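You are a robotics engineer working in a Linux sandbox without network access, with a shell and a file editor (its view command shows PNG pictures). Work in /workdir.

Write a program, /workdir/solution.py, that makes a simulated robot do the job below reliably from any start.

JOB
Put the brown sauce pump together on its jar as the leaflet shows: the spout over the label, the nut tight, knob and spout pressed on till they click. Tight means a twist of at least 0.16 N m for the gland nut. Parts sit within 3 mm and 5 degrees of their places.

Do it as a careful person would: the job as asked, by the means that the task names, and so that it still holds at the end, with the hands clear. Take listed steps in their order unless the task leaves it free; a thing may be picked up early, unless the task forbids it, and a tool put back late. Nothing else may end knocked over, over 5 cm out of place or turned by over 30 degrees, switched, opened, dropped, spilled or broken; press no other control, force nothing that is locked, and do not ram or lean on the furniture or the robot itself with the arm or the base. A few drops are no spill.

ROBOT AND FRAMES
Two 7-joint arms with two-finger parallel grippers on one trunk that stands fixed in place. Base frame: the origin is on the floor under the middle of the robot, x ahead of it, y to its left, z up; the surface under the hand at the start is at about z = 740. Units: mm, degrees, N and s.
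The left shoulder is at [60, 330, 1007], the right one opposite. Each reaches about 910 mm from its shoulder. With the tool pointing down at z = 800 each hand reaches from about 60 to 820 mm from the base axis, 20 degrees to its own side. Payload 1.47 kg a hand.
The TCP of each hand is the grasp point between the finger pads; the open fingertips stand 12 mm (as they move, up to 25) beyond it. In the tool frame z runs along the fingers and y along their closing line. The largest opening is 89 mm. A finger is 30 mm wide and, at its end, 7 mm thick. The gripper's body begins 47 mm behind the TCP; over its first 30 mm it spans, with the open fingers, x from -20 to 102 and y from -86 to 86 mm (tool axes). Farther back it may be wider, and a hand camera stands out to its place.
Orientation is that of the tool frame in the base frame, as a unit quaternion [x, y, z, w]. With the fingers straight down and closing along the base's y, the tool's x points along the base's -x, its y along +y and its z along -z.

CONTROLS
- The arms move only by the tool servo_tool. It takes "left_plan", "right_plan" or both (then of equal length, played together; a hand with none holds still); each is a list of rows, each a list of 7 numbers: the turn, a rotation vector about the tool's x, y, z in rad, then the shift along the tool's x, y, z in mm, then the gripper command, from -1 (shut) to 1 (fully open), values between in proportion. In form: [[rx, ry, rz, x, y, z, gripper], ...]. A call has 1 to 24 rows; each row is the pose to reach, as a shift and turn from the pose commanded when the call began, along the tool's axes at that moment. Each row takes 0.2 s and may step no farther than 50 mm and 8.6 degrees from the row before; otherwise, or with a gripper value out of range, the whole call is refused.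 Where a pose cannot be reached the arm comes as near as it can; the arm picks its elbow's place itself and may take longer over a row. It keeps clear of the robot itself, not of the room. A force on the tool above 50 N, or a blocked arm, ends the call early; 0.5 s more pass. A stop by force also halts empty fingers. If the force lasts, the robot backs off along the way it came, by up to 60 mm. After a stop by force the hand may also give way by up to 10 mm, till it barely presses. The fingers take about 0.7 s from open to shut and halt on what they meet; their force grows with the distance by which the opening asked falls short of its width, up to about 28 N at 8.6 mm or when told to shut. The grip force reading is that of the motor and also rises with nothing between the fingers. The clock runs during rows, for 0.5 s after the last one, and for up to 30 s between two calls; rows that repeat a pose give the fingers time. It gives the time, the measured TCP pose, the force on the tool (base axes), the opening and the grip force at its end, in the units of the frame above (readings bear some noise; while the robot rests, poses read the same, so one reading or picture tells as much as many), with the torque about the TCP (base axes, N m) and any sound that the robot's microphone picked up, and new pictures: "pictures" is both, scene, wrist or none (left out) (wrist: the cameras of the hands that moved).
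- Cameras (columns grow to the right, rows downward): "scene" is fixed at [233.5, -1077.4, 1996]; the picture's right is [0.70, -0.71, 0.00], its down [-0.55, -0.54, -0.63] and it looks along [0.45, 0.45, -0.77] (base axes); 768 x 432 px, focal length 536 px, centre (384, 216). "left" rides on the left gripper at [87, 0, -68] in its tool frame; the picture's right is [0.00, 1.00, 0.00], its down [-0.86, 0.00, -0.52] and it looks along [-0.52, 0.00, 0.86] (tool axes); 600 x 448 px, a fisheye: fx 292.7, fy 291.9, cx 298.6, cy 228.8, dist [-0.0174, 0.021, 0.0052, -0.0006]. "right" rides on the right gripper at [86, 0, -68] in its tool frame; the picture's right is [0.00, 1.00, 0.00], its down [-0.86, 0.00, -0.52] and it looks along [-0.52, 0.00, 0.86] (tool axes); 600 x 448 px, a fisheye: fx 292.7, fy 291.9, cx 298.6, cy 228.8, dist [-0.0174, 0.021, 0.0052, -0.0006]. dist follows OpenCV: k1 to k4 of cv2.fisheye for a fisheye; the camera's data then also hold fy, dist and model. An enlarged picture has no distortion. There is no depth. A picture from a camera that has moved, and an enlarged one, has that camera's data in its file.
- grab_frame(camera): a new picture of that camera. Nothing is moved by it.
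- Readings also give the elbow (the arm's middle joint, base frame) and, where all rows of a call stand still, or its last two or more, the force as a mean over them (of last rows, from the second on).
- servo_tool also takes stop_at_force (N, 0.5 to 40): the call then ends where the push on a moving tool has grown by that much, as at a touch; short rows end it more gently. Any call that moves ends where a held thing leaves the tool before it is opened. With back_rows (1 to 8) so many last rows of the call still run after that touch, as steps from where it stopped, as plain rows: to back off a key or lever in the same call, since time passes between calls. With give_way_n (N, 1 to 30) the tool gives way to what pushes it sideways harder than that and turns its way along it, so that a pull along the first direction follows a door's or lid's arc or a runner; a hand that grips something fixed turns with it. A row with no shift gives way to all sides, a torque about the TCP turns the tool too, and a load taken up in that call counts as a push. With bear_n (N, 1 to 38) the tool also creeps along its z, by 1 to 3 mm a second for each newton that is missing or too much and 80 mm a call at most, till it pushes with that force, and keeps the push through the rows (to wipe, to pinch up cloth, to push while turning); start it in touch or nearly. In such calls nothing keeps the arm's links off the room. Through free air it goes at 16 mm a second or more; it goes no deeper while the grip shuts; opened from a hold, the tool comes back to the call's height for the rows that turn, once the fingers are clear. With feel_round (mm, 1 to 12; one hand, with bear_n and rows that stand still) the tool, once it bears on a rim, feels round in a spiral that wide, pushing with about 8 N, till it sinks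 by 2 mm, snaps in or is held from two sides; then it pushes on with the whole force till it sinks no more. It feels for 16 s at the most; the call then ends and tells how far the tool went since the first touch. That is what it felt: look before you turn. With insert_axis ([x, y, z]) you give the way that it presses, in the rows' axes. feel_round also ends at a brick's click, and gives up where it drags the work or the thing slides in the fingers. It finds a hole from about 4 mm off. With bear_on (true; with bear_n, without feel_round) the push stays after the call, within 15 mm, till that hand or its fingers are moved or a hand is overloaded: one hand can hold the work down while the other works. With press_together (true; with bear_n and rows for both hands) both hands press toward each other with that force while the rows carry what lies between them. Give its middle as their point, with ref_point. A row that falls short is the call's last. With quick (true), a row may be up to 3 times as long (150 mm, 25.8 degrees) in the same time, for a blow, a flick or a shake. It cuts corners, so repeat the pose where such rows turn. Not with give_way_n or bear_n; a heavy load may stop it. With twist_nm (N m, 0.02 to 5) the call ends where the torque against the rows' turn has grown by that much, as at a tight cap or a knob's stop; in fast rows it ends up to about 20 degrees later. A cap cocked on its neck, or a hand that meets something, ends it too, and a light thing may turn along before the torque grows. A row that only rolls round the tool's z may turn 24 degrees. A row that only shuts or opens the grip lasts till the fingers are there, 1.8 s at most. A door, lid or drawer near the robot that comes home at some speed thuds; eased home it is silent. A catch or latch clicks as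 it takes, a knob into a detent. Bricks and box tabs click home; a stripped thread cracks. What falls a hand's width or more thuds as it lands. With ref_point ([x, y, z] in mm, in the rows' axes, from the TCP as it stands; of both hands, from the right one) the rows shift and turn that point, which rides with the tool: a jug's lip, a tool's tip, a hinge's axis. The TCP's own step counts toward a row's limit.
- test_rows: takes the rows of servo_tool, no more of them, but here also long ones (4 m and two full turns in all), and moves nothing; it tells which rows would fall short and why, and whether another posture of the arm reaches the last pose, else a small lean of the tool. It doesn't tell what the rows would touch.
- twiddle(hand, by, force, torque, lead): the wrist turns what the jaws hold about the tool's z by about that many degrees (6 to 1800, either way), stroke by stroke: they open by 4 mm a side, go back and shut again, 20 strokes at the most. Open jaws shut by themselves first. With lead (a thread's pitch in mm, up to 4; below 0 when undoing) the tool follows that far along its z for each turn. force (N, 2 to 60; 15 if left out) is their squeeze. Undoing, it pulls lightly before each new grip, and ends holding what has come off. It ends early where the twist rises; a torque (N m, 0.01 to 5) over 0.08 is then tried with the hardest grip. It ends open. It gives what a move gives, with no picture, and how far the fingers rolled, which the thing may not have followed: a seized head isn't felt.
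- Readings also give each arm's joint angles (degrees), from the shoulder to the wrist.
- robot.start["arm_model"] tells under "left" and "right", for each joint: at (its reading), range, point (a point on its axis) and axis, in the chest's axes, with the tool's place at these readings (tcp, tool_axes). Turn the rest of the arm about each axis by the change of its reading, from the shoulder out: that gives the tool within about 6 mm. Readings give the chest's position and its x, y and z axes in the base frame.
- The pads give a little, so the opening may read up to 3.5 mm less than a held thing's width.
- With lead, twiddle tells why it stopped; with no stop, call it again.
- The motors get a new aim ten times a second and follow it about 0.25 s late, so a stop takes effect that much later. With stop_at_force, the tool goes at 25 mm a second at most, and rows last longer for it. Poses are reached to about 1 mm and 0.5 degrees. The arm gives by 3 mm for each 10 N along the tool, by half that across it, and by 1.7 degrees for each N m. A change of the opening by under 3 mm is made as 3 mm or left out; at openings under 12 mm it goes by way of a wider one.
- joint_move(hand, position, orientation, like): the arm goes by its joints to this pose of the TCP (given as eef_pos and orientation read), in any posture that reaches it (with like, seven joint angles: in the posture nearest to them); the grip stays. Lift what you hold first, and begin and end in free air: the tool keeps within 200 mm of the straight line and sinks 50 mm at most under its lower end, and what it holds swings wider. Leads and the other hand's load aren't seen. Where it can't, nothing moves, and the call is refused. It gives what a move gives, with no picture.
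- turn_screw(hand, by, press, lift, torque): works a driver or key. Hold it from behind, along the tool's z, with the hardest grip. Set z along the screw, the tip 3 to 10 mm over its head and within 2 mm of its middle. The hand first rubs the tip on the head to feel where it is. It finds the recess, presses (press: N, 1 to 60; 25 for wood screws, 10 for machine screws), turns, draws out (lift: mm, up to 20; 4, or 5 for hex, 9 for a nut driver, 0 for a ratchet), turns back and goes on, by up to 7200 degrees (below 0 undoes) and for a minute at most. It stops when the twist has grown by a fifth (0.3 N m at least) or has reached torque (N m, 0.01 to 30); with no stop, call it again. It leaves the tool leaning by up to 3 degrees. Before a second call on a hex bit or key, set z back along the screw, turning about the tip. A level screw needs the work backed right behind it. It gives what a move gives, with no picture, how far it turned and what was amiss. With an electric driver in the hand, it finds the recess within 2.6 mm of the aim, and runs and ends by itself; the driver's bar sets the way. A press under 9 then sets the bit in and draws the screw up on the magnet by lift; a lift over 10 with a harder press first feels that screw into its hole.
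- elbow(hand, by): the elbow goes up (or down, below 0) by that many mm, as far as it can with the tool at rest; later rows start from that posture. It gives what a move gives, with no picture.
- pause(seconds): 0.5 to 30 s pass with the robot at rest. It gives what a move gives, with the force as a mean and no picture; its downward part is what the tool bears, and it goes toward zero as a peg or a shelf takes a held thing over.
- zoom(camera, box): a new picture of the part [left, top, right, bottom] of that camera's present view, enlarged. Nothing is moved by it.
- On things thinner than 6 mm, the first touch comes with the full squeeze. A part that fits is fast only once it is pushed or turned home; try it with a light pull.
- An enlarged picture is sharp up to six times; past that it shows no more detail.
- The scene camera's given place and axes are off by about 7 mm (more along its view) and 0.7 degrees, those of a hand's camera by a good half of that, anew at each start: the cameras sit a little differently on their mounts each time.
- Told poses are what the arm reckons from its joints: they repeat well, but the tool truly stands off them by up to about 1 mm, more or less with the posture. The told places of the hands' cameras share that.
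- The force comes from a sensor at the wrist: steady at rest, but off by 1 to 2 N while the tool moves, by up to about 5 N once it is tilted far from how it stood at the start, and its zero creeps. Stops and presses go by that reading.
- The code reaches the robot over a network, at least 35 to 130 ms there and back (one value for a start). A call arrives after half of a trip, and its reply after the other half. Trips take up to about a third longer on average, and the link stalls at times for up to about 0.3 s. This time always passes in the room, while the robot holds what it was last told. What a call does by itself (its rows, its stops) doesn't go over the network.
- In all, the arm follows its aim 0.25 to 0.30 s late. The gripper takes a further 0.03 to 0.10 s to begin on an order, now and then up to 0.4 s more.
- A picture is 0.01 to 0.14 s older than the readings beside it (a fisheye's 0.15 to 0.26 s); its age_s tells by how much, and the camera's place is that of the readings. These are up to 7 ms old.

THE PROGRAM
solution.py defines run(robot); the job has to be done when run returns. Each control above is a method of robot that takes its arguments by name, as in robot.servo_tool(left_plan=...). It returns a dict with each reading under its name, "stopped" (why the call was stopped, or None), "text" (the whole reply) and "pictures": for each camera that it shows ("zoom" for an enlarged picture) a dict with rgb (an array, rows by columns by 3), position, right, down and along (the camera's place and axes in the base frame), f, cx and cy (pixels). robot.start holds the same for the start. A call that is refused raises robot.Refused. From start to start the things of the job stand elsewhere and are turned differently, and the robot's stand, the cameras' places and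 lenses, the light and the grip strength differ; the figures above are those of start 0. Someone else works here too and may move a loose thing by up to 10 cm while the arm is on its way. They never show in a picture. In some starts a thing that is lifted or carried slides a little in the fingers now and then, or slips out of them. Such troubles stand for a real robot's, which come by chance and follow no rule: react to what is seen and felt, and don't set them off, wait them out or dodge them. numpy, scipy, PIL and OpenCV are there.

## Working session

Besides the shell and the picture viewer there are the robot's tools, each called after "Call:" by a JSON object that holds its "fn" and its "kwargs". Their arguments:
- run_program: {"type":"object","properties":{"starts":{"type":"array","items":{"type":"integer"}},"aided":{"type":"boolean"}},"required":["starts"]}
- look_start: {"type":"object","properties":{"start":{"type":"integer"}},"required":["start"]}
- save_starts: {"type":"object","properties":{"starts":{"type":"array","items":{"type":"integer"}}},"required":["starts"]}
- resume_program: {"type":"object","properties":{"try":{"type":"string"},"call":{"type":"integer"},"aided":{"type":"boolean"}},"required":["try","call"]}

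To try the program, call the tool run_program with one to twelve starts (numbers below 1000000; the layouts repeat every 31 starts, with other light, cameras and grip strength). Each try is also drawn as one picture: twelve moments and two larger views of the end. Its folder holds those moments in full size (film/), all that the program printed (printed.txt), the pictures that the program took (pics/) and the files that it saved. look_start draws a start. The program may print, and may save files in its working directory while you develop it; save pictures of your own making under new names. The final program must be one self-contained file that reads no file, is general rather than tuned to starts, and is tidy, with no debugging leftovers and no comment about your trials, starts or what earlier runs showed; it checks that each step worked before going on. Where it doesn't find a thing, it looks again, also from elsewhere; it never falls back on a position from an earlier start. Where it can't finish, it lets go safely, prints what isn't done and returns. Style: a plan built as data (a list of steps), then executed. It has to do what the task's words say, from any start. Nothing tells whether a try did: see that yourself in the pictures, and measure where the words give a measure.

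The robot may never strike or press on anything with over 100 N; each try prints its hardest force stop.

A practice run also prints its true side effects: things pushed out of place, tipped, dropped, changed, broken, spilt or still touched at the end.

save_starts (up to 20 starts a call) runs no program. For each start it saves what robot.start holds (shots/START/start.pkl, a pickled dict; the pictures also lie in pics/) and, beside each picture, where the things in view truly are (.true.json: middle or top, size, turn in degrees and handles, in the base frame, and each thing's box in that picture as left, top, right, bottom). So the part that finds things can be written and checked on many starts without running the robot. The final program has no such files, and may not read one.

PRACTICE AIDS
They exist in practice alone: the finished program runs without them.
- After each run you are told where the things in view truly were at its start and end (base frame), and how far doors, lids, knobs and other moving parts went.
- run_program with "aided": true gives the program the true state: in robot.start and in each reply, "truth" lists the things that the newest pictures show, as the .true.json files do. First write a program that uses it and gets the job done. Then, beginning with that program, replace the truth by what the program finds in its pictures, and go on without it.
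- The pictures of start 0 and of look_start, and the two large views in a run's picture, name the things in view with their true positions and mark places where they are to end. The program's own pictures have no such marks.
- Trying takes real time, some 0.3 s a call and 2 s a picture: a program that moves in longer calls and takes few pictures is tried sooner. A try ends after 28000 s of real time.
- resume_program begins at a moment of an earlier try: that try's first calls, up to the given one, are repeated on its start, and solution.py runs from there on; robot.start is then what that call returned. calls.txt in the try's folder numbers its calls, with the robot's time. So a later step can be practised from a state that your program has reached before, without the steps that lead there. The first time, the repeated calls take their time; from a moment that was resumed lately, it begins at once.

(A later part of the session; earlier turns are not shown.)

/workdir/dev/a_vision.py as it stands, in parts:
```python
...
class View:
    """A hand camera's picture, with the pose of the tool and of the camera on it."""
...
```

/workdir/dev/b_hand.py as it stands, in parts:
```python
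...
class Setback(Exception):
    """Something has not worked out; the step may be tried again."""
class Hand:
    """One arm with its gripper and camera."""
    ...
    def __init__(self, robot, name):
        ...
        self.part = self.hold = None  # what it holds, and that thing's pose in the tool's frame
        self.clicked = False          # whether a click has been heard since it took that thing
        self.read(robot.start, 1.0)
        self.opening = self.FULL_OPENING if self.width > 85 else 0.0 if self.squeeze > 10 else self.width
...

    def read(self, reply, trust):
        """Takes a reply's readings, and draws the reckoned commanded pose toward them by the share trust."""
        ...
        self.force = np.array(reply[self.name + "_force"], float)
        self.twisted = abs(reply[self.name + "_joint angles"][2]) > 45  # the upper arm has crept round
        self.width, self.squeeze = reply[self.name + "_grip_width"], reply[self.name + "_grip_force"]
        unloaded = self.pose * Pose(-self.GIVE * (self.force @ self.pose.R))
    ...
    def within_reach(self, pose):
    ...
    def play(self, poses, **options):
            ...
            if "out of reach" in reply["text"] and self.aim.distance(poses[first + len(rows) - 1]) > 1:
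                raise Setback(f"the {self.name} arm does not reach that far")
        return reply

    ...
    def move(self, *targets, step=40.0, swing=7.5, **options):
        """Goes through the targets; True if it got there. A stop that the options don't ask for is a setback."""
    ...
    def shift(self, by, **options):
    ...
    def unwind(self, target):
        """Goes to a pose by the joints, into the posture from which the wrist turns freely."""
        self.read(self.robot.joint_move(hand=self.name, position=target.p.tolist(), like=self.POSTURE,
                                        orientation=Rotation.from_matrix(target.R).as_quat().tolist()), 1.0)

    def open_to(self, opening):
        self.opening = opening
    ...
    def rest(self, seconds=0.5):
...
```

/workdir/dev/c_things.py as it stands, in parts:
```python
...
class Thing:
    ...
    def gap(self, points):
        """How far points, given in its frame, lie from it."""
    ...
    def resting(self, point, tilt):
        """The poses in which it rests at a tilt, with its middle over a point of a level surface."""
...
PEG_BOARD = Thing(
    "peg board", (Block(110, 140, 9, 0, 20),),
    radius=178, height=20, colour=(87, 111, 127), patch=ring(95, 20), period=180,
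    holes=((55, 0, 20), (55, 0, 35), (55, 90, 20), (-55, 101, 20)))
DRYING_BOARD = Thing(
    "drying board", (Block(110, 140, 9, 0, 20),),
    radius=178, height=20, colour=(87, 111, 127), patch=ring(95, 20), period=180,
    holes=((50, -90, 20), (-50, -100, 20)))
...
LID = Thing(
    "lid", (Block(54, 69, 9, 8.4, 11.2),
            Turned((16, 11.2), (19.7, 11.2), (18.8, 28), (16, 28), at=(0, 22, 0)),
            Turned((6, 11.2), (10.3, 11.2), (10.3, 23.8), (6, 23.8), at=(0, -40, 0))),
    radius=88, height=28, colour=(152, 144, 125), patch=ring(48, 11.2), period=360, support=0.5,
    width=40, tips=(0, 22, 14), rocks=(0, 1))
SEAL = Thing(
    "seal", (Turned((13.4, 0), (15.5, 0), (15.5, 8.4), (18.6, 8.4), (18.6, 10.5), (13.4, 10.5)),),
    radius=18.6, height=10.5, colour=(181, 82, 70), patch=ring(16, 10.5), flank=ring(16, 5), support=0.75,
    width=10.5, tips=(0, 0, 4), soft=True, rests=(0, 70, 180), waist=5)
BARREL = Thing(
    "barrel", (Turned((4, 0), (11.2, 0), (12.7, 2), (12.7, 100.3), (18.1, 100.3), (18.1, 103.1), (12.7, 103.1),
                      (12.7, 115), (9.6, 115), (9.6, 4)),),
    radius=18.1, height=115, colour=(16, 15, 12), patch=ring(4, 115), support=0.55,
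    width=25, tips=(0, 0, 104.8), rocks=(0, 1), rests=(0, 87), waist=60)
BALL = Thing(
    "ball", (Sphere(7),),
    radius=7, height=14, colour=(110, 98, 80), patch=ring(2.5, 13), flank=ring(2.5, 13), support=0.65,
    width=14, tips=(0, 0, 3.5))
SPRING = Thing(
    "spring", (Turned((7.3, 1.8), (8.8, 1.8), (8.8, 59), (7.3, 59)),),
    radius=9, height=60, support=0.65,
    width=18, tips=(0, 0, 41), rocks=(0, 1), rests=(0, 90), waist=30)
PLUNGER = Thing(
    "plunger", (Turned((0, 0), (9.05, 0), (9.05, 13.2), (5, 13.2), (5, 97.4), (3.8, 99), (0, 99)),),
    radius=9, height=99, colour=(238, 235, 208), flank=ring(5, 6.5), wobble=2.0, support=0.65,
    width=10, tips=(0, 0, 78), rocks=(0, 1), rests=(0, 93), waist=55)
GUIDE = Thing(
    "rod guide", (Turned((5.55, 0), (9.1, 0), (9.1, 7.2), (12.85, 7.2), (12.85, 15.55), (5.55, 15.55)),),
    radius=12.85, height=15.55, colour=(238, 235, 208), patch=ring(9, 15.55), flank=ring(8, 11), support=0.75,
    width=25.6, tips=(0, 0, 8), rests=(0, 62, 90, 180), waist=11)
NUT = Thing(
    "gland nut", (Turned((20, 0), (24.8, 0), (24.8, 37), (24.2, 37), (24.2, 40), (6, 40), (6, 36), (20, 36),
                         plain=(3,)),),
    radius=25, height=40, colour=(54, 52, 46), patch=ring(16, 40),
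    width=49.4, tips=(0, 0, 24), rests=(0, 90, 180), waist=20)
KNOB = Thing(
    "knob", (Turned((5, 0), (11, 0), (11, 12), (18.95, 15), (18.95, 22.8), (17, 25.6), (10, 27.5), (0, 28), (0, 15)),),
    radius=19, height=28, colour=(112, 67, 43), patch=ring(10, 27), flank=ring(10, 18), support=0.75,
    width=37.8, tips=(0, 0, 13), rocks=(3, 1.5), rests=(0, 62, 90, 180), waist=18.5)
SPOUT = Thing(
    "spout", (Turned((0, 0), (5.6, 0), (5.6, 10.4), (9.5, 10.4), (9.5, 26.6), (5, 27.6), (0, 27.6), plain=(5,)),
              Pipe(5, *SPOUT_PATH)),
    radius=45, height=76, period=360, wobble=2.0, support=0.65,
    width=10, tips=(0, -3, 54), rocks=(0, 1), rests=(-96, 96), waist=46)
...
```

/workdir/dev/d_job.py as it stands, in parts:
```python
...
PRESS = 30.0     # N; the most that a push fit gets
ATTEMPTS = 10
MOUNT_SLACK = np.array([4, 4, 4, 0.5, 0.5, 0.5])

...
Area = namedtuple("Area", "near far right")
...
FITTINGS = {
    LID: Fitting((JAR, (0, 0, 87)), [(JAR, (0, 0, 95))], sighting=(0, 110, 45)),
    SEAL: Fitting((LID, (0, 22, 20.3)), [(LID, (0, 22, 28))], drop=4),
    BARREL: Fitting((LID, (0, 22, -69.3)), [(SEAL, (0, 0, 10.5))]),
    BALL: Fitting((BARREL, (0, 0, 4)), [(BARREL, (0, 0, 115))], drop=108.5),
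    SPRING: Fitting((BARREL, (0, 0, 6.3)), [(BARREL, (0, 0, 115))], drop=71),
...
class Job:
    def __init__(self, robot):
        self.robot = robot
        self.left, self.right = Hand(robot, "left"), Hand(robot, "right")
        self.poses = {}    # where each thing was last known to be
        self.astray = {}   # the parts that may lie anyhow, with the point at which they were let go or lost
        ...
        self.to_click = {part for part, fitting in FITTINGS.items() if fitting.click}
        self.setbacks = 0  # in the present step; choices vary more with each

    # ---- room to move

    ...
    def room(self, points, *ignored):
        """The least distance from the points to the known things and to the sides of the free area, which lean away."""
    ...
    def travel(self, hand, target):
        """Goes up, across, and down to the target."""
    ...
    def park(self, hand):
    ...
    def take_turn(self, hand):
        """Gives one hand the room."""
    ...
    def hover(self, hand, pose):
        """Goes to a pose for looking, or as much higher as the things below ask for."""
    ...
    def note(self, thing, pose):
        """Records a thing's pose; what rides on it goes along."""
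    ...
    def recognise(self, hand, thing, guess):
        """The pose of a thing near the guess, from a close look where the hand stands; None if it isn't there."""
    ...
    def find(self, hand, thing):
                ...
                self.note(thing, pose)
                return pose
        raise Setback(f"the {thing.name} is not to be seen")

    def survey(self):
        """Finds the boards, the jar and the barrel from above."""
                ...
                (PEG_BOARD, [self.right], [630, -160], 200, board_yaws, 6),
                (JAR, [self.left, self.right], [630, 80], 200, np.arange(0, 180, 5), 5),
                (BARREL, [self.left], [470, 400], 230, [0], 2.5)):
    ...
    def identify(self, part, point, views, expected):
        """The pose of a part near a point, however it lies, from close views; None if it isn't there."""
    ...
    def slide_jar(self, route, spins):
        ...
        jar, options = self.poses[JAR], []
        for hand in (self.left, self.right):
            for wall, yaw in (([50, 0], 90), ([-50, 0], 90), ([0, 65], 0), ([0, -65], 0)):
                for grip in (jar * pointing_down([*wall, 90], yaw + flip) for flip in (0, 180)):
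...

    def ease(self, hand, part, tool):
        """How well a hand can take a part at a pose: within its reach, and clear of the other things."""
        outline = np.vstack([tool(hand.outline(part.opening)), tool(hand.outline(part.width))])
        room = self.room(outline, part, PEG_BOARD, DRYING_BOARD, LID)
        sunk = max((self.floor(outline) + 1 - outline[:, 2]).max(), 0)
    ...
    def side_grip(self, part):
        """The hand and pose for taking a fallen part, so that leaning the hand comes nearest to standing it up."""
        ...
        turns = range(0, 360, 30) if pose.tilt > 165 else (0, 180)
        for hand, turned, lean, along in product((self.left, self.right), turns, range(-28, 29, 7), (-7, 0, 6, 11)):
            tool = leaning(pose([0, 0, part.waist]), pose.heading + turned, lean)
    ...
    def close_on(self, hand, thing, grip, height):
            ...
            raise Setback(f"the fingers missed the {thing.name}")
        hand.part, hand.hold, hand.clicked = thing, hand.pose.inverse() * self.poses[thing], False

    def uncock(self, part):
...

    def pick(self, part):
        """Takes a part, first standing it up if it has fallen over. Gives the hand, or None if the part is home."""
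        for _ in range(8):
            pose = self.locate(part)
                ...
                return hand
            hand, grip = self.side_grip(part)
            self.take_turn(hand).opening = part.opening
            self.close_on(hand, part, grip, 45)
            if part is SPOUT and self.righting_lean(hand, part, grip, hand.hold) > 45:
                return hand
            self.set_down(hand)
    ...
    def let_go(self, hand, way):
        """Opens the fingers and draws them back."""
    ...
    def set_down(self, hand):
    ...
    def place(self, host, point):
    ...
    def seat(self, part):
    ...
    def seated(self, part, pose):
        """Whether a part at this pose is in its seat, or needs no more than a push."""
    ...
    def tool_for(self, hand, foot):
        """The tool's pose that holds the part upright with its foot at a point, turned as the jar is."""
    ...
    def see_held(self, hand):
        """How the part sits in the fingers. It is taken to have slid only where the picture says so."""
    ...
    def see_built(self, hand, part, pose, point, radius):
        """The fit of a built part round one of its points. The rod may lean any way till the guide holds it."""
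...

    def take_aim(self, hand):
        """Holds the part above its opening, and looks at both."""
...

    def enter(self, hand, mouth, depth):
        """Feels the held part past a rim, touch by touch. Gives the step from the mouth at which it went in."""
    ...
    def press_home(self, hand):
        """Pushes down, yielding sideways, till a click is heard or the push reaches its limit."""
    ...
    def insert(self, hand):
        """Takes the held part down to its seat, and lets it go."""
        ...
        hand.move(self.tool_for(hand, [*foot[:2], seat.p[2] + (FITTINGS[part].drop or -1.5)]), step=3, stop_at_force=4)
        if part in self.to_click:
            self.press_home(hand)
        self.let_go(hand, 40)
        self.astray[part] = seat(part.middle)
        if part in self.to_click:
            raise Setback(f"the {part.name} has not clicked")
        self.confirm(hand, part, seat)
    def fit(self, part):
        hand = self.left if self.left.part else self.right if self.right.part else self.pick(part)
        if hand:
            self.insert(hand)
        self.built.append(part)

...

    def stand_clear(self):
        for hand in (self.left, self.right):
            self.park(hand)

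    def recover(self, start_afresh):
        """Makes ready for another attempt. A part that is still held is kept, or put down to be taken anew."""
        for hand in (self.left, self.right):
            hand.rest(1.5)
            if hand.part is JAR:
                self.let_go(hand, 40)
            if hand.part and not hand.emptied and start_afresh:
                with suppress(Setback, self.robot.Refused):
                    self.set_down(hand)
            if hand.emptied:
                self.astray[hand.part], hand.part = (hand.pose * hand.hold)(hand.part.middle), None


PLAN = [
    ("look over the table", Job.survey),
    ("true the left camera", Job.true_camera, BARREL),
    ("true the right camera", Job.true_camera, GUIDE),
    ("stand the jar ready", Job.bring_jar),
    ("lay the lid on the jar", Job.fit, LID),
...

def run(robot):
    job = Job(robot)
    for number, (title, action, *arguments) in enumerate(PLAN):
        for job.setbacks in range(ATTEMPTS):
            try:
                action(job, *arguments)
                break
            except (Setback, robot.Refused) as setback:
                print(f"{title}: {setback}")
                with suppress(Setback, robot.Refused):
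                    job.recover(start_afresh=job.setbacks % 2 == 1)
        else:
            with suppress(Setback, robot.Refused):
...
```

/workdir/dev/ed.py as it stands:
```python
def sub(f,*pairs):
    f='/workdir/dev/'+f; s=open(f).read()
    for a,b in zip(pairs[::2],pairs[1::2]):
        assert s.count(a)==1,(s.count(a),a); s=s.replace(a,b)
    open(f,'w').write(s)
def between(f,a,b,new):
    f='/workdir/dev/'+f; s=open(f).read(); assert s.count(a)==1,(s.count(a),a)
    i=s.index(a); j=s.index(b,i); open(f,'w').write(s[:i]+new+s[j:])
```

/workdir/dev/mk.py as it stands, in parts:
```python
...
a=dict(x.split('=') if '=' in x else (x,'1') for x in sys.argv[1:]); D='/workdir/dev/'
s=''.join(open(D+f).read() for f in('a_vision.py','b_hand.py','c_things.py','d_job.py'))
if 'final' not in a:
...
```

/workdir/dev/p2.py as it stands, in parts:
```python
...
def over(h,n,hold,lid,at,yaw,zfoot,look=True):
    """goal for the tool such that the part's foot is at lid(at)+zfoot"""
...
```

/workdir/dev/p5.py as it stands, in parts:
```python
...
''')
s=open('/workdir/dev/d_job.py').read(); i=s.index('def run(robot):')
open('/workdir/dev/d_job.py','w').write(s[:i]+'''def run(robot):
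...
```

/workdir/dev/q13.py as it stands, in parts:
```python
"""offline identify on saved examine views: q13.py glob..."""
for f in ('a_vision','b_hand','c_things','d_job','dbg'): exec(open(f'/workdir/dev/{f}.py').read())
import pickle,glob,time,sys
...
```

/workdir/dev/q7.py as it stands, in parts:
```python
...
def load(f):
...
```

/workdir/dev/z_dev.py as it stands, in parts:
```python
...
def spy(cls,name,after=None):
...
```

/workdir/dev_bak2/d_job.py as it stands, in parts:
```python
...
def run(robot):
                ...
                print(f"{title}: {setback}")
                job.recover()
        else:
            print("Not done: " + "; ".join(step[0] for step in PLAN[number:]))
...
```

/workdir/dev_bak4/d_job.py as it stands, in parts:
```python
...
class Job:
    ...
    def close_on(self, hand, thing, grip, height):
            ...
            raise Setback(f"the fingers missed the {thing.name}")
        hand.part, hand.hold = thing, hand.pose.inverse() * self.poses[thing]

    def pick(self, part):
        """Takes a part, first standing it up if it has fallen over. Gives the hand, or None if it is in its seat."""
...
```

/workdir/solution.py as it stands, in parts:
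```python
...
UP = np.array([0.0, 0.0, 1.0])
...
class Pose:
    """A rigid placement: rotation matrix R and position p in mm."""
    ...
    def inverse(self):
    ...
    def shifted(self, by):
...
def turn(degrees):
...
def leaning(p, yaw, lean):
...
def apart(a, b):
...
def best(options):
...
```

```bash
cd /workdir && nproc && python3 - <<'E'
import sys; sys.path.insert(0,'/workdir/dev')
from ed import *
sub('b_hand.py',
'''        self.clicked = False          # whether a click has been heard since it took that thing
''','''        self.ready = False            # whether that thing can be fitted as it is held
        self.clicked = False          # whether a click has been heard since it took that thing
        self.twisted = False          # whether the arm has crept into an awkward posture
''',
'''        self.twisted = abs(reply[self.name + "_joint angles"][2]) > 45  # the upper arm has crept round
''','''        self.twisted |= abs(reply[self.name + "_joint angles"][2]) > 45
''',
'''                raise Setback(f"the {self.name} arm does not reach that far")
''','''                self.twisted = True
                raise Setback(f"the {self.name} arm does not reach that far")
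''',
'''        self.read(self.robot.joint_move(hand=self.name, position=target.p.tolist(), like=self.POSTURE,
                                        orientation=Rotation.from_matrix(target.R).as_quat().tolist()), 1.0)
''','''        self.read(self.robot.joint_move(hand=self.name, position=target.p.tolist(), like=self.POSTURE,
                                        orientation=Rotation.from_matrix(target.R).as_quat().tolist()), 1.0)
        self.twisted = False
''')
sub('d_job.py',
'''        self.left, self.right = Hand(robot, "left"), Hand(robot, "right")
''','''        self.hands = self.left, self.right = Hand(robot, "left"), Hand(robot, "right")
''',
'''        for hand in (self.left, self.right):
            for wall, yaw in''','''        for hand in self.hands:
            for wall, yaw in''',
'''(JAR, [self.left, self.right], [630, 80]''','''(JAR, self.hands, [630, 80]''',
'''product((self.left, self.right), turns,''','''product(self.hands, turns,''',
'''    def ease(self, hand, part, tool):
        """How well a hand can take a part at a pose: within its reach, and clear of the other things."""
        outline = np.vstack([tool(hand.outline(part.opening)), tool(hand.outline(part.width))])
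''','''    def ease(self, hand, part, tool, shut=False):
        """How well a hand can get at a part at a pose: within its reach, and clear of the other things."""
        outline = np.vstack([tool(hand.outline(opening)) for opening in ([0] if shut else [part.opening, part.width])])
''',
'''        hand.part, hand.hold, hand.clicked = thing, hand.pose.inverse() * self.poses[thing], False
''','''        hand.part, hand.hold = thing, hand.pose.inverse() * self.poses[thing]
        hand.ready = hand.clicked = False
''',
'''    def pick(self, part):
        """Takes a part, first standing it up if it has fallen over. Gives the hand, or None if the part is home."""
''','''    def shove(self, part):
        """Pushes a fallen part that no grip reaches into the open, with the shut fingers."""
        points, middle, options = self.poses[part](part.points), self.astray[part], []
        for heading in range(0, 360, 15):
            way = turn(heading * UP)[:, 0]
            rooms = [self.room(points + way * length, part) for length in (15, 35, 60, 80)]
            gain = min(rooms[-1], middle[0] + 80 * way[0] - self.area.near - 100, 60) + 5 * min(*rooms, 0)
            behind = middle - way * (((middle - points) @ way).max() + 18)
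            for hand, turned, lean in product(self.hands, (90, -90), (-15, 0, 15)):
                tool = leaning([*behind[:2], points[:, 2].min()], heading + turned, lean) * Pose([0, 0, -fingertip(0)])
                tool = tool.shifted(UP * (2 + abs(lean) / 4))
                ease = min(self.ease(hand, part, tool.shifted(way * length), shut=True) for length in (0, 45, 90))
                options.append((ease + gain / 2 - 0.2 * abs(lean), (hand, tool, way)))
        hand, tool, way = best(options)
        self.take_turn(hand).opening = 0
        self.hover(hand, tool.shifted(50 * UP))
        if hand.move(tool, step=4, stop_at_force=4) and hand.shift(90 * way, step=2.5, stop_at_force=6):
            self.astray[part] = middle + 80 * way
        else:
            self.balked.append(tool)
        hand.move(hand.within_reach(hand.aim.shifted(50 * UP - 4 * way)), step=10)

    def pick(self, part):
        """Takes a part, first standing it up if it has fallen over. Gives the hand, or None if the part is home."""
        for hand in self.hands:
            if hand.part and hand.ready:
                return hand
            if hand.part:
                self.set_down(hand)
''',
'''            hand, grip = self.side_grip(part)
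''','''            hand, grip = self.side_grip(part)
            if self.ease(hand, part, grip) < min(15 * self.setbacks - 45, 0):
                self.shove(part)
                continue
''',
'''        hand = self.left if self.left.part else self.right if self.right.part else self.pick(part)
        if hand:
            self.insert(hand)
''','''        if hand := self.pick(part):
            hand.ready = True
            self.insert(hand)
''',
'''        if part in self.to_click:
            self.press_home(hand)
''','''        if part in self.to_click:
            self.press_home(hand)
        if part in self.to_click and not self.seated(part, hand.pose * hand.hold):
            hand.shift(40 * UP)
            raise Setback(f"the {part.name} has missed its seat")
''',
'''                    job.recover(start_afresh=job.setbacks % 2 == 1)
''','''                    job.recover()
''')
between('d_job.py','    def take_aim(self, hand):','    def enter(','''    def present(self, hand):
        """Holds the part where the camera sees it and its opening, and looks how it sits in the fingers."""
        fitting = FITTINGS[hand.part]
        tool = self.tool_for(hand, self.place(*fitting.gates[0]).p + np.multiply(fitting.sighting, [1, hand.side, 1]))
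        if tool.tilt < 135:  # a level hand would hide the opening
            tool = tool.shifted(tool.R[:, 2] * [-90, -90, 0] - 20 * UP)
        self.travel(hand, tool)
        held = self.see_held(hand)
        if held.support < 0.8 * hand.part.support:
            raise Setback(f"the {hand.part.name} does not sit in the fingers as it was taken")
        hand.hold = held.pose

    def take_aim(self, hand):
        """Measures the held part and the rims that it has to pass, and ends with the part above them."""
        for _ in range(3):
            self.present(hand)
            last = self.poses[self.base]
            seen = self.recognise(hand, self.base, last)
            self.note(self.base, seen or self.find(hand, self.base))
            if apart(last.p, self.poses[self.base].p) < 8:
                break
        for host, point in FITTINGS[hand.part].gates:
            if host is not JAR:
                self.poses[host] = self.see_built(hand, host, self.poses[host], point, 32).pose
        if not seen:
            self.present(hand)

''')
between('d_job.py','    def stand_clear(self):','\n\nPLAN = [','''    def stand_clear(self):
        for hand in self.hands:
            if hand.part:
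                self.set_down(hand)
            self.park(hand)

    def recover(self):
        """Makes ready for another attempt. A part that is still held is kept, or every other time taken anew."""
        for hand in self.hands:
            hand.rest(1.5)
            hand.ready &= self.setbacks % 2 == 0
            if hand.part is JAR:
                self.let_go(hand, 40)
            if hand.emptied:
                self.astray[hand.part], hand.part = (hand.pose * hand.hold)(hand.part.middle), None
            if hand.part and hand.twisted:
                self.park(hand)
''')
E
python3 dev/mk.py final && awk 'length>120{print FNR": "$0}' solution.py; ls runs/060_start131/x*.pkl runs/060_start129/x*.pkl | tr '\n' ' '
```

```text
2
runs/060_start129/x069_spout.pkl runs/060_start129/x071_spout.pkl runs/060_start129/x079_spout.pkl runs/060_start129/x080_spout.pkl runs/060_start129/x082_spout.pkl runs/060_start129/x084_spout.pkl runs/060_start129/x088_spout.pkl runs/060_start129/x090_spout.pkl runs/060_start129/x093_spout.pkl runs/060_start129/x094_spout.pkl runs/060_start129/x095_spout.pkl runs/060_start129/x096_spout.pkl runs/060_start129/x097_spout.pkl runs/060_start129/x098_spout.pkl runs/060_start129/x099_spout.pkl runs/060_start129/x104_spout.pkl runs/060_start129/x105_spout.pkl runs/060_start129/x109_spout.pkl runs/060_start129/x117_spout.pkl runs/060_start129/x118_spout.pkl runs/060_start129/x120_spout.pkl runs/060_start129/x124_spout.pkl runs/060_start129/x128_spout.pkl runs/060_start129/x132_spout.pkl runs/060_start129/x136_spout.pkl runs/060_start129/x140_spout.pkl runs/060_start131/x067_spout.pkl runs/060_start131/x072_spout.pkl runs/060_start131/x076_spout.pkl runs/060_start131/x080_spout.pkl runs/060_start131/x084_spout.pkl runs/060_start131/x088_spout.pkl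 runs/060_start131/x092_spout.pkl runs/060_start131/x096_spout.pkl runs/060_start131/x100_spout.pkl 
```

```bash
cd /workdir && cat > dev/q14.py <<'E'
"""offline: how often a fallen part near the jar has no grip, and whether a shove exists"""
for f in ('a_vision','b_hand','c_things','d_job'): exec(open(f'/workdir/dev/{f}.py').read())
import pickle,time,sys,types
np.set_printoptions(suppress=True,precision=0,linewidth=170)
ALL=[JAR,LID,SEAL,BARREL,BALL,SPRING,PLUNGER,GUIDE,NUT,KNOB,SPOUT,PEG_BOARD,DRYING_BOARD]; by={t.name:t for t in ALL}
R=types.SimpleNamespace(start=pickle.load(open('/workdir/shots/0/start.pkl','rb'))); R.start.setdefault('text','')
order=[LID,SEAL,BARREL,BALL,SPRING,PLUNGER,GUIDE,NUT,None,KNOB,SPOUT]
class Done(Exception): pass
_best=best
def best(options):
    global LAST
    LAST=max(options,key=lambda o:o[0]); return LAST[1]
def job(run,part):
    st=pickle.load(open(f'/workdir/runs/{run}/state{3+order.index(part):02d}.pkl','rb'))
    j=Job(R); j.poses={by[k]:Pose(**p) for k,p in st['poses'].items()}; j.built=[by[k] for k in st['built']]; j.setbacks=1
    j.area=Area(*(j.poses[DRYING_BOARD].p[[0,0,1]]+[-430,175,-880]))
    def stop(h): raise Done
    j.take_turn=stop
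    return j
rng=np.random.default_rng(int(sys.argv[1]))
for part in (SPOUT,PLUNGER,BARREL,NUT,KNOB,SPRING):
    for k in range(int(sys.argv[2])):
        j=job(f'060_start{rng.integers(129,137)}',part); jar=j.poses[JAR]
        while 1:
            p=jar.p+[*rng.uniform(-130,130,2),0]; p[2]=740
            rests=part.resting(p,part.rests[1] if part is not SPOUT else rng.choice(part.rests)); pose=rests[rng.integers(len(rests))]
            g=JAR.gap(jar.inverse()(pose(part.points))).min()
            if 0<g<30 and j.room(pose(part.points),part)>0: break
        j.poses[part]=pose; j.astray[part]=pose(part.middle); out=f'{part.name:9s} at {p-jar.p} head {pose.heading:4.0f} gap {g:2.0f}'
        for n in range(3):
            h,grip=j.side_grip(part); e=j.ease(h,part,grip); out+=f' | ease {e:4.0f}'
            if e>-15: break
            t=time.time()
            try: j.shove(part)
            except Done: pass
            h,tool,way=LAST[1]; es=min(j.ease(h,part,tool.shifted(way*l),shut=True) for l in (0,45,90))
            out+=f' shove {h.name[0]} {np.degrees(np.arctan2(way[1],way[0])):4.0f} lean {180-tool.tilt:.0f} ease {es:.0f} ({time.time()-t:.1f}s)'
            j.poses[part]=j.poses[part].shifted(80*way); j.astray[part]=j.poses[part](part.middle)
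        print(out,flush=True)
E
python3 dev/q14.py 1 8
```

```text
spout     at [-100.   32.    0.] head  -19 gap  5 | ease   57
spout     at [ 29. 108.  -1.] head   12 gap 13 | ease   46
spout     at [ -11. -114.   -1.] head  -19 gap 18 | ease   58
spout     at [ 66. -92.  -1.] head  112 gap  8 | ease   57
spout     at [ -80. -109.   -1.] head -106 gap 20 | ease   55
spout     at [94. 98. -1.] head  168 gap 11 | ease   45
spout     at [-128.   38.   -1.] head   87 gap 21 | ease   57
spout     at [ 45. 109.  -1.] head  112 gap 13 | ease   56
plunger   at [-114.   85.    0.] head  115 gap 22 | ease   57
plunger   at [ 50. -84.   0.] head   16 gap 22 | ease -504 shove l -165 lean 0 ease 53 (0.4s) | ease   43
plunger   at [-128.  -62.    0.] head   16 gap 13 | ease   57
plunger   at [-102.   35.    0.] head   95 gap 26 | ease -429 shove l   75 lean 0 ease 56 (0.4s) | ease   57
plunger   at [-67. -63.   0.] head  -69 gap  1 | ease -720 shove l  150 lean 15 ease 41 (0.4s) | ease   56
plunger   at [-63.  68.  -0.] head -121 gap  2 | ease   44
plunger   at [71. 76. -1.] head  167 gap 20 | ease   -4
plunger   at [ 25. 109.  -1.] head   88 gap  7 | ease   54
barrel    at [   0. -110.   -1.] head   66 gap  1 | ease   57
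barrel    at [-98.  61.  -0.] head   66 gap 21 | ease -535 shove r   45 lean 0 ease 56 (0.4s) | ease   57
barrel    at [-29. 123.  -1.] head  120 gap 15 | ease   58
barrel    at [   1. -126.   -0.] head -114 gap 16 | ease   57
barrel    at [91. 27. -0.] head  -96 gap  5 | ease -709 shove l  -90 lean 15 ease 54 (0.4s) | ease -640 shove l   45 lean 0 ease 43 (0.4s) | ease   56
barrel    at [-58. -95.  -0.] head -180 gap 25 | ease -335 shove l    0 lean 0 ease 55 (0.4s) | ease -407 shove r -165 lean 0 ease 55 (0.4s) | ease   57
barrel    at [-124.  -99.   -0.] head   48 gap 18 | ease   57
barrel    at [-105.   63.   -1.] head   12 gap  6 | ease   56
gland nut at [ 48. -89.  -1.] head  -26 gap  6 | ease -512 shove l   30 lean 15 ease 57 (0.4s) | ease   57
gland nut at [111.  32.  -1.] head -159 gap 16 | ease   57
gland nut at [-101.   -9.    0.] head -139 gap  2 | ease -414 shove l   90 lean 15 ease 56 (0.4s) | ease -420 shove r   30 lean 0 ease 57 (0.4s) | ease   56
gland nut at [108.  44.   0.] head   98 gap 16 | ease -625 shove l   75 lean 15 ease 56 (0.4s) | ease   58
gland nut at [116. -39.  -1.] head   46 gap 18 | ease   58
gland nut at [-113.  -87.    0.] head   87 gap 29 | ease   57
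gland nut at [20. 79.  0.] head  -87 gap  6 | ease   58
gland nut at [-56.  84.  -1.] head  -87 gap 12 | ease   57
knob      at [-97.  80.  -1.] head   75 gap 23 | ease   56
knob      at [-79. -67.  -1.] head -120 gap  4 | ease   58
knob      at [-75.  72.   0.] head   -0 gap  9 | ease   42
knob      at [107.   4.  -1.] head  -90 gap 21 | ease -596 shove l   60 lean 15 ease 46 (0.4s) | ease   56
knob      at [110.  43.  -1.] head  105 gap 25 | ease -486 shove l   90 lean 0 ease 54 (0.4s) | ease   57
knob      at [-104.   -6.    0.] head -165 gap 19 | ease   57
knob      at [-52.  82.  -1.] head  -45 gap 13 | ease   54
knob      at [  9. -89.   0.] head  -45 gap 16 | ease   45
spring    at [-103.  -28.   -0.] head  -16 gap  6 | ease   56
spring    at [-73. -87.  -0.] head  125 gap 18 | ease   55
spring    at [-88.  57.   0.] head  -93 gap 12 | ease -645 shove r   45 lean 0 ease 48 (0.4s) | ease   56
spring    at [ 79. -59.   0.] head   71 gap  7 | ease -710 shove r   60 lean 15 ease -682 (0.4s) | ease   53
spring    at [ 79. 101.   0.] head   38 gap 24 | ease   57
spring    at [-125.  -55.   -0.] head   38 gap 30 | ease   57
spring    at [-108.  -49.   -0.] head   82 gap 28 | ease   51
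spring    at [-107.  -34.    0.] head  125 gap 17 | ease   45
```

```bash
cd /workdir && cat > dev/q15.py <<'E'
exec(open('/workdir/dev/q14.py').read().split('rng=')[0])
for f in sys.argv[1:]:
    vs,n,pt,poses,built,T=pickle.load(open('/workdir/runs/'+f,'rb')); views=[View(l,Pose(**t),Pose(**m),w) for l,t,m,w in vs]
    part=[t for t in ALL if t.name.split()[-1]==n][0]
    j=job(f.split('/')[0],part); j.poses={by[k]:Pose(**p) for k,p in poses.items()}
    exp=[j.poses[part],j.seat(part),*(j.place(*g) for g in FITTINGS[part].gates)]
    pose=j.identify(part,np.array(pt['p']),views,exp); j.poses[part]=pose; j.astray[part]=pose(part.middle)
    h,grip=j.side_grip(part); print(f,pose(part.middle),'jar',j.poses[JAR].p,h.name,grip.p,'yaw',grip.yaw,'lean',180-grip.tilt,'ease',j.ease(h,part,grip))
    try: j.shove(part)
    except Done: pass
    h,tool,way=LAST[1]; print('  shove',h.name,tool.p,way*100,180-tool.tilt,[j.ease(h,part,tool.shifted(way*l),shut=True) for l in (0,45,90)])
E
python3 dev/q15.py 060_start131/x072_spout.pkl 060_start129/x120_spout.pkl
```

```text
060_start131/x072_spout.pkl [439. -24. 748.] jar [375.  46. 741.] left [470. -25. 777.] yaw 102.82881945024087 lean 20.99999999999997 ease -54.29994079924932
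  shove right [383. -46. 770.] [97. 26.  0.] 15.0 [57.938683021093695, np.float64(48.72426174803424), 57.77518359420596]
060_start129/x120_spout.pkl [344.  20. 847.] jar [395.  37. 740.] right [376.  17. 869.] yaw 101.03822874912224 lean 21.0 ease -58.38101062962578
  shove left [338. -31. 869.] [  0. 100.   0.] 15.0 [np.float64(53.0620682029543), np.float64(46.765492341926425), np.float64(47.92473687868424)]
```

```bash
cd /workdir && python3 - <<'E'
import sys; sys.path.insert(0,'/workdir/dev')
from ed import *
sub('d_job.py',
'''            if self.ease(hand, part, grip) < min(15 * self.setbacks - 45, 0):
''','''            if self.out_of_reach(hand, part, grip):
''',
'''    def shove(self, part):
''','''    def out_of_reach(self, hand, part, grip):
        """Whether something is in the way of a grip, as far as the things' shapes or the hand's stops tell."""
        return self.ease(hand, part, grip) < -20 or sum(apart(grip.p, other.p) < 50 for other in self.balked) > 1

    def shove(self, part):
''')
sub('d_job.py','def out_of_reach(','def obstructed(','self.out_of_reach(','self.obstructed(')
open('/workdir/dev/z_dev.py','a').write('''spy(Job,'obstructed',lambda s,r,h,part,g:f"{r} ease {s.ease(h,part,g):.0f}")
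spy(Job,'shove',lambda s,r,part:f"{part.name} -> {s.astray[part]} balked {len(s.balked)}")
''')
open('/workdir/dev/e33.py','w').write(open('/workdir/dev/e19.py').read()+'''
_ob=Job.obstructed; FORCED=set()
def obstructed(s,h,part,g):
    if part not in FORCED and part is not SPOUT: FORCED.add(part); return True
    return _ob(s,h,part,g)
Job.obstructed=obstructed
''')
E
sed -i 's/DROPPED|/DROPPED|shove|obstructed True|/' dev/sm.py; cat dev/sm.py; python3 dev/mk.py keep=0 attempts=6 tail=e33.py && printf "\nSALT=5; SHARE={'spout':1,'plunger':.4,'barrel':.4,'nut':.3,'knob':.3,'spring':.3,'guide':.2}\n" >> solution.py
```

```text
"""short summary of the logs of a run number"""
import sys,glob,re
for d in sorted(glob.glob(f'/workdir/runs/{sys.argv[1]}_start{sys.argv[2] if len(sys.argv)>2 else "*"}'),key=lambda d:int(d.split('start')[1])):
    print('#####',d.split('/')[-1]); step=''; touches=0; o=[]; seen=set()
    for l in (x for x in open(d+"/log.txt") if x[0]=="[" or "Error" in x and not print(x)):
        t,l=(l.rstrip().split("] ",1)+[""])[:2]; t+=']'; s=re.sub(r'\s+',' ',l.strip())
        if s.startswith('=='): step=s[3:]; touches=0
        elif s.startswith('. touch'):
            touches+=1
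            if len(s.split(']')[-1])>3: print(t,step,'|',s[:170])
        elif ' see_held ' in s:
            m=re.search(r'(v\d+) see_held (\w+) sup (\S+).*TRUE.*tilt (\d+)',s)
            if m and m[1] not in seen and (float(m[3])<0.7 or int(m[4])>2): print(t,step,'| held',m[1],m[3],'tilt',m[4])
            if m: seen.add(m[1])
        elif s.startswith('enter'): o+=[f"{step.split()[2] if step.split()[1]=='the' else step}:{touches}"]*(touches>0); touches=0
        elif s.startswith(('!!','Traceback','END')) or 'Error' in s: print(t,s[:170]) if 'slipped out' not in s else 0
        elif s.startswith(('examine','side_grip','lies_in_barrel')): print(t,'  ',s[:170])
        elif s.startswith('WORLD'):
            n=s.split()[1]
            if n not in step and not(n=='jar' and 'jar' in step): print(t,step,'|',s[:150])
        elif s.startswith('. ') and not re.search(r"heard: (thud|snap)[a-z, ]*'\]|twiddle|torque grew|joint_move",s): print(t,step,'|',re.sub(r'servo_tool|Tz \S+','',s)[:200])
    print('   touches',' '.join(o))
```

```bash
cd /workdir && python3 - <<'E'
import sys; sys.path.insert(0,'/workdir/dev')
from ed import *
sub('d_job.py',
'''ATTEMPTS = 10
''','''ATTEMPTS = 10    # at each step
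SEARCHES = 3     # how often the whole table is searched in vain before a part is given up
''',
'''        self.setbacks = 0  # in the present step; choices vary more with each
''','''        self.setbacks = 0  # in the present step; choices vary more with each
        self.vain_searches = 0
''',
'''                        return pose
        raise Setback(f"the {part.name} is not to be seen")
''','''                        return pose
        self.vain_searches += 1
        raise Setback(f"the {part.name} is not to be seen")
''',
'''            if hand.part and hand.twisted:
                self.park(hand)
''','''            if hand.part and hand.twisted:
                self.park(hand)

    def carry_out(self, title, action, *arguments):
        """Tries a step of the plan till it has worked. False if it is given up."""
        self.setbacks = self.vain_searches = 0
        while self.setbacks < ATTEMPTS and self.vain_searches < SEARCHES:
            try:
                action(self, *arguments)
                return True
            except (Setback, self.robot.Refused) as setback:
                print(f"{title}: {setback}")
            with suppress(Setback, self.robot.Refused):
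                self.recover()
            self.setbacks += 1
        return False
''')
s=open('/workdir/dev/d_job.py').read()
s=s[:s.index('def run(robot):')]+'''def run(robot):
    job = Job(robot)
    for number, step in enumerate(PLAN):
        if not job.carry_out(*step):
            with suppress(Setback, robot.Refused):
                job.stand_clear()
            print("Not done: " + "; ".join(title for title, *_ in PLAN[number:]))
            return
    print("The pump is put together.")
'''
open('/workdir/dev/d_job.py','w').write(s)
sub('sm.py',"'examine','side_grip','lies_in_barrel'","'examine','side_grip','lies_in_barrel','shove','obstructed True'")
E
python3 dev/mk.py keep=0 attempts=6 tail=e33.py && printf "\nSALT=5; SEARCHES=1; SHARE={'spout':1,'plunger':.3,'barrel':.3,'nut':.2,'knob':.2,'spring':.2}\n" >> solution.py
```

```text
(no output)
```

Call:
{"fn": "run_program", "kwargs": {"starts": [129,130,131,132,134,136], "aided": true}}

```text
start 129: the program ran to its end; ended at 1907 s after 1007 calls; force stops 0; side effects: none; picture: runs/061_start129/film.png
truly, at the start (base frame, mm): brown sauce jar middle [649.0, -72.0, 787.0], turned 88.0 degrees; sauce pump lid middle [717.0, 170.0, 774.0], turned -71.0 degrees; barrel seal middle [564.0, -215.0, 765.0], turned -84.0 degrees; pump barrel middle [502.0, 249.0, 797.0], turned -52.0 degrees; valve ball middle [598.0, 99.0, 774.0], turned -71.0 degrees; pump spring middle [677.0, -328.0, 790.0], turned -84.0 degrees; pump plunger middle [766.0, -319.0, 795.0], turned -84.0 degrees; rod guide middle [571.0, -285.0, 768.0], turned -84.0 degrees; gland nut middle [641.0, -227.0, 780.0], turned -84.0 degrees; plunger knob middle [584.0, -352.0, 774.0], turned -84.0 degrees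; pump spout middle [728.0, -212.0, 784.0], turned -84.0 degrees; blue drying board middle [668.0, 175.0, 754.0], turned -71.0 degrees; blue peg board middle [671.0, -274.0, 761.0], turned -84.0 degrees
truly, at the end (base frame, mm): brown sauce jar middle [396.0, 36.0, 787.0], turned -90.0 degrees; sauce pump lid middle [397.0, 37.0, 841.0], turned -90.0 degrees; pump plunger middle [419.0, 38.0, 873.0], turned -79.0 degrees; rod guide middle [419.0, 37.0, 874.0], turned -86.0 degrees; gland nut middle [419.0, 37.0, 867.0], turned -72.0 degrees; plunger knob middle [419.0, 38.0, 925.0], turned 62.0 degrees; pump spout middle [325.0, 36.0, 878.0], turned -90.0 degrees; blue peg board middle [671.0, -274.0, 761.0], turned -84.0 degrees
put the spring in the barrel: the spring has slipped out of the fingers
set the nut on the neck: the gland nut has slipped out of the fingers
press the knob on: the knob has slipped out of the fingers
press the spout in: the spout has slipped out of the fingers
The pump is put together.

start 130: the program ran to its end; ended at 1201 s after 667 calls; force stops 0; side effects: none; picture: runs/061_start130/film.png
truly, at the start (base frame, mm): brown sauce jar middle [554.0, 128.0, 787.0], turned 5.0 degrees; sauce pump lid middle [622.0, 316.0, 774.0], turned -97.0 degrees; barrel seal middle [486.0, -43.0, 765.0], turned -90.0 degrees; pump barrel middle [382.0, 401.0, 797.0], turned 178.0 degrees; valve ball middle [484.0, 302.0, 774.0], turned -97.0 degrees; pump spring middle [586.0, -168.0, 790.0], turned -90.0 degrees; pump plunger middle [676.0, -169.0, 795.0], turned -90.0 degrees; rod guide middle [486.0, -113.0, 768.0], turned -90.0 degrees; gland nut middle [561.0, -63.0, 780.0], turned -90.0 degrees; plunger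 knob middle [491.0, -181.0, 774.0], turned -90.0 degrees; pump spout middle [650.0, -59.0, 784.0], turned -90.0 degrees; blue peg board middle [586.0, -113.0, 761.0], turned -90.0 degrees
truly, at the end (base frame, mm): brown sauce jar middle [385.0, 85.0, 787.0], turned -90.0 degrees; sauce pump lid middle [386.0, 86.0, 841.0], turned -90.0 degrees; pump plunger middle [408.0, 87.0, 873.0], turned -84.0 degrees; rod guide middle [408.0, 87.0, 874.0], turned -85.0 degrees; gland nut middle [408.0, 86.0, 867.0], turned -89.0 degrees; plunger knob middle [408.0, 87.0, 925.0], turned -85.0 degrees; pump spout middle [314.0, 86.0, 878.0], turned -90.0 degrees; blue drying board middle [579.0, 341.0, 754.0], turned -97.0 degrees
press the spout in: the spout has slipped out of the fingers
press the spout in: the hand met something above the spout
press the spout in: the left arm does not reach that far
The pump is put together.

start 131: the program ran to its end; ended at 1552 s after 837 calls; force stops 0; side effects: none; picture: runs/061_start131/film.png
truly, at the start (base frame, mm): brown sauce jar middle [678.0, 175.0, 787.0], turned 158.0 degrees; sauce pump lid middle [705.0, 380.0, 774.0], turned -90.0 degrees; barrel seal middle [528.0, -26.0, 765.0], turned -91.0 degrees; pump barrel middle [534.0, 564.0, 797.0], turned 41.0 degrees; valve ball middle [570.0, 350.0, 774.0], turned -90.0 degrees; pump spring middle [626.0, -153.0, 790.0], turned -91.0 degrees; pump plunger middle [716.0, -155.0, 795.0], turned -91.0 degrees; rod guide middle [527.0, -96.0, 768.0], turned -91.0 degrees; gland nut middle [603.0, -48.0, 780.0], turned -91.0 degrees; plunger knob middle [531.0, -164.0, 774.0], turned -91.0 degrees; pump spout middle [691.0, -44.0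, 784.0], turned -91.0 degrees; blue peg board middle [627.0, -98.0, 761.0], turned -91.0 degrees
truly, at the end (base frame, mm): brown sauce jar middle [375.0, 45.0, 787.0], turned -89.0 degrees; sauce pump lid middle [376.0, 46.0, 841.0], turned -89.0 degrees; pump plunger middle [398.0, 48.0, 873.0], turned -92.0 degrees; rod guide middle [398.0, 47.0, 874.0], turned -94.0 degrees; gland nut middle [398.0, 47.0, 867.0], turned -95.0 degrees; plunger knob middle [398.0, 48.0, 925.0], turned -91.0 degrees; pump spout middle [304.0, 45.0, 878.0], turned -89.0 degrees; blue drying board middle [660.0, 400.0, 754.0], turned -90.0 degrees
hang the barrel in the seal: the barrel has slipped out of the fingers
hang the barrel in the seal: the barrel has slipped out of the fingers
set the nut on the neck: the gland nut has slipped out of the fingers
press the spout in: the spout has slipped out of the fingers
press the spout in: the spout has slipped out of the fingers
The pump is put together.

start 132: the program ran to its end; ended at 1694 s after 929 calls; force stops 0; side effects: none; picture: runs/061_start132/film.png
truly, at the start (base frame, mm): brown sauce jar middle [590.0, 61.0, 787.0], turned -50.0 degrees; sauce pump lid middle [655.0, 330.0, 774.0], turned -90.0 degrees; barrel seal middle [458.0, -134.0, 765.0], turned -78.0 degrees; pump barrel middle [397.0, 284.0, 797.0], turned -147.0 degrees; valve ball middle [520.0, 300.0, 774.0], turned -90.0 degrees; pump spring middle [581.0, -236.0, 790.0], turned -78.0 degrees; pump plunger middle [669.0, -218.0, 795.0], turned -78.0 degrees; rod guide middle [472.0, -202.0, 768.0], turned -78.0 degrees; gland nut middle [535.0, -138.0, 780.0], turned -78.0 degrees; plunger knob middle [490.0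, -268.0, 774.0], turned -78.0 degrees; pump spout middle [621.0, -116.0, 784.0], turned -78.0 degrees; blue peg board middle [570.0, -182.0, 761.0], turned -78.0 degrees; blue drying board middle [610.0, 350.0, 754.0], turned -90.0 degrees
truly, at the end (base frame, mm): brown sauce jar middle [395.0, 37.0, 787.0], turned -89.0 degrees; sauce pump lid middle [394.0, 36.0, 841.0], turned -89.0 degrees; pump plunger middle [417.0, 37.0, 873.0], turned -45.0 degrees; rod guide middle [417.0, 37.0, 874.0], turned -79.0 degrees; gland nut middle [416.0, 37.0, 867.0], turned -76.0 degrees; plunger knob middle [417.0, 37.0, 925.0], turned -78.0 degrees; pump spout middle [323.0, 35.0, 878.0], turned -89.0 degrees; blue drying board middle [610.0, 350.0, 754.0], turned -90.0 degrees; blue peg board middle [570.0, -182.0, 761.0], turned -78.0 degrees
put the seal in the neck: the seal does not sit in its place
stand the plunger on the spring: the plunger has slipped out of the fingers
press the spout in: the spout has slipped out of the fingers
The pump is put together.

start 134: the program ran to its end; ended at 1148 s after 612 calls; force stops 0; side effects: none; picture: runs/061_start134/film.png
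truly, at the start (base frame, mm): brown sauce jar middle [710.0, 105.0, 787.0], turned 32.0 degrees; sauce pump lid middle [755.0, 330.0, 774.0], turned -90.0 degrees; barrel seal middle [597.0, -64.0, 765.0], turned -103.0 degrees; pump barrel middle [435.0, 282.0, 797.0], turned 167.0 degrees; valve ball middle [620.0, 300.0, 774.0], turned -90.0 degrees; pump spring middle [667.0, -208.0, 790.0], turned -103.0 degrees; pump plunger middle [754.0, -229.0, 795.0], turned -103.0 degrees; rod guide middle [581.0, -132.0, 768.0], turned -103.0 degrees; gland nut middle [666.0, -100.0, 780.0], turned -103.0 degrees; plunger knob middle [571.0, -200.0, 774.0], turned -103.0 degrees; pump spout middle [753.0, -115.0, 784.0], turned -103.0 degrees; blue peg board middle [679.0, -155.0, 761.0], turned -103.0 degrees; blue drying board middle [710.0, 350.0, 754.0], turned -90.0 degrees
truly, at the end (base frame, mm): brown sauce jar middle [395.0, 36.0, 787.0], turned -89.0 degrees; sauce pump lid middle [396.0, 36.0, 841.0], turned -89.0 degrees; pump plunger middle [418.0, 37.0, 873.0], turned -75.0 degrees; rod guide middle [417.0, 37.0, 874.0], turned -103.0 degrees; gland nut middle [418.0, 36.0, 867.0], turned -124.0 degrees; plunger knob middle [418.0, 37.0, 925.0], turned -103.0 degrees; pump spout middle [324.0, 34.0, 878.0], turned -89.0 degrees; blue drying board middle [710.0, 350.0, 754.0], turned -90.0 degrees
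stand the plunger on the spring: the plunger has slipped out of the fingers
press the spout in: the spout has slipped out of the fingers
The pump is put together.

start 136: the program ran to its end; ended at 1198 s after 690 calls; force stops 0; side effects: none; picture: runs/061_start136/film.png
truly, at the start (base frame, mm): brown sauce jar middle [647.0, 128.0, 787.0], turned 58.0 degrees; sauce pump lid middle [705.0, 380.0, 774.0], turned -90.0 degrees; barrel seal middle [517.0, -41.0, 765.0], turned -92.0 degrees; pump barrel middle [503.0, 364.0, 797.0], turned -16.0 degrees; valve ball middle [570.0, 350.0, 774.0], turned -90.0 degrees; pump spring middle [612.0, -170.0, 790.0], turned -92.0 degrees; pump plunger middle [702.0, -174.0, 795.0], turned -92.0 degrees; rod guide middle [514.0, -111.0, 768.0], turned -92.0 degrees; gland nut middle [591.0, -64.0, 780.0], turned -92.0 degrees; plunger knob middle [517.0, -180.0, 774.0], turned -92.0 degrees; pump spout middle [680.0, -63.0, 784.0], turned -92.0 degrees; blue peg board middle [614.0, -115.0, 761.0], turned -92.0 degrees; blue drying board middle [660.0, 400.0, 754.0], turned -90.0 degrees
truly, at the end (base frame, mm): brown sauce jar middle [375.0, 35.0, 787.0], turned -91.0 degrees; sauce pump lid middle [375.0, 35.0, 841.0], turned -90.0 degrees; pump plunger middle [397.0, 35.0, 873.0], turned -92.0 degrees; rod guide middle [397.0, 35.0, 874.0], turned -90.0 degrees; gland nut middle [397.0, 35.0, 867.0], turned -90.0 degrees; plunger knob middle [397.0, 35.0, 925.0], turned 97.0 degrees; pump spout middle [304.0, 35.0, 878.0], turned -91.0 degrees; blue drying board middle [660.0, 400.0, 754.0], turned -90.0 degrees
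put the spring in the barrel: the spring has slipped out of the fingers
press the knob on: the knob has slipped out of the fingers
press the spout in: the spout has slipped out of the fingers
The pump is put together.
```

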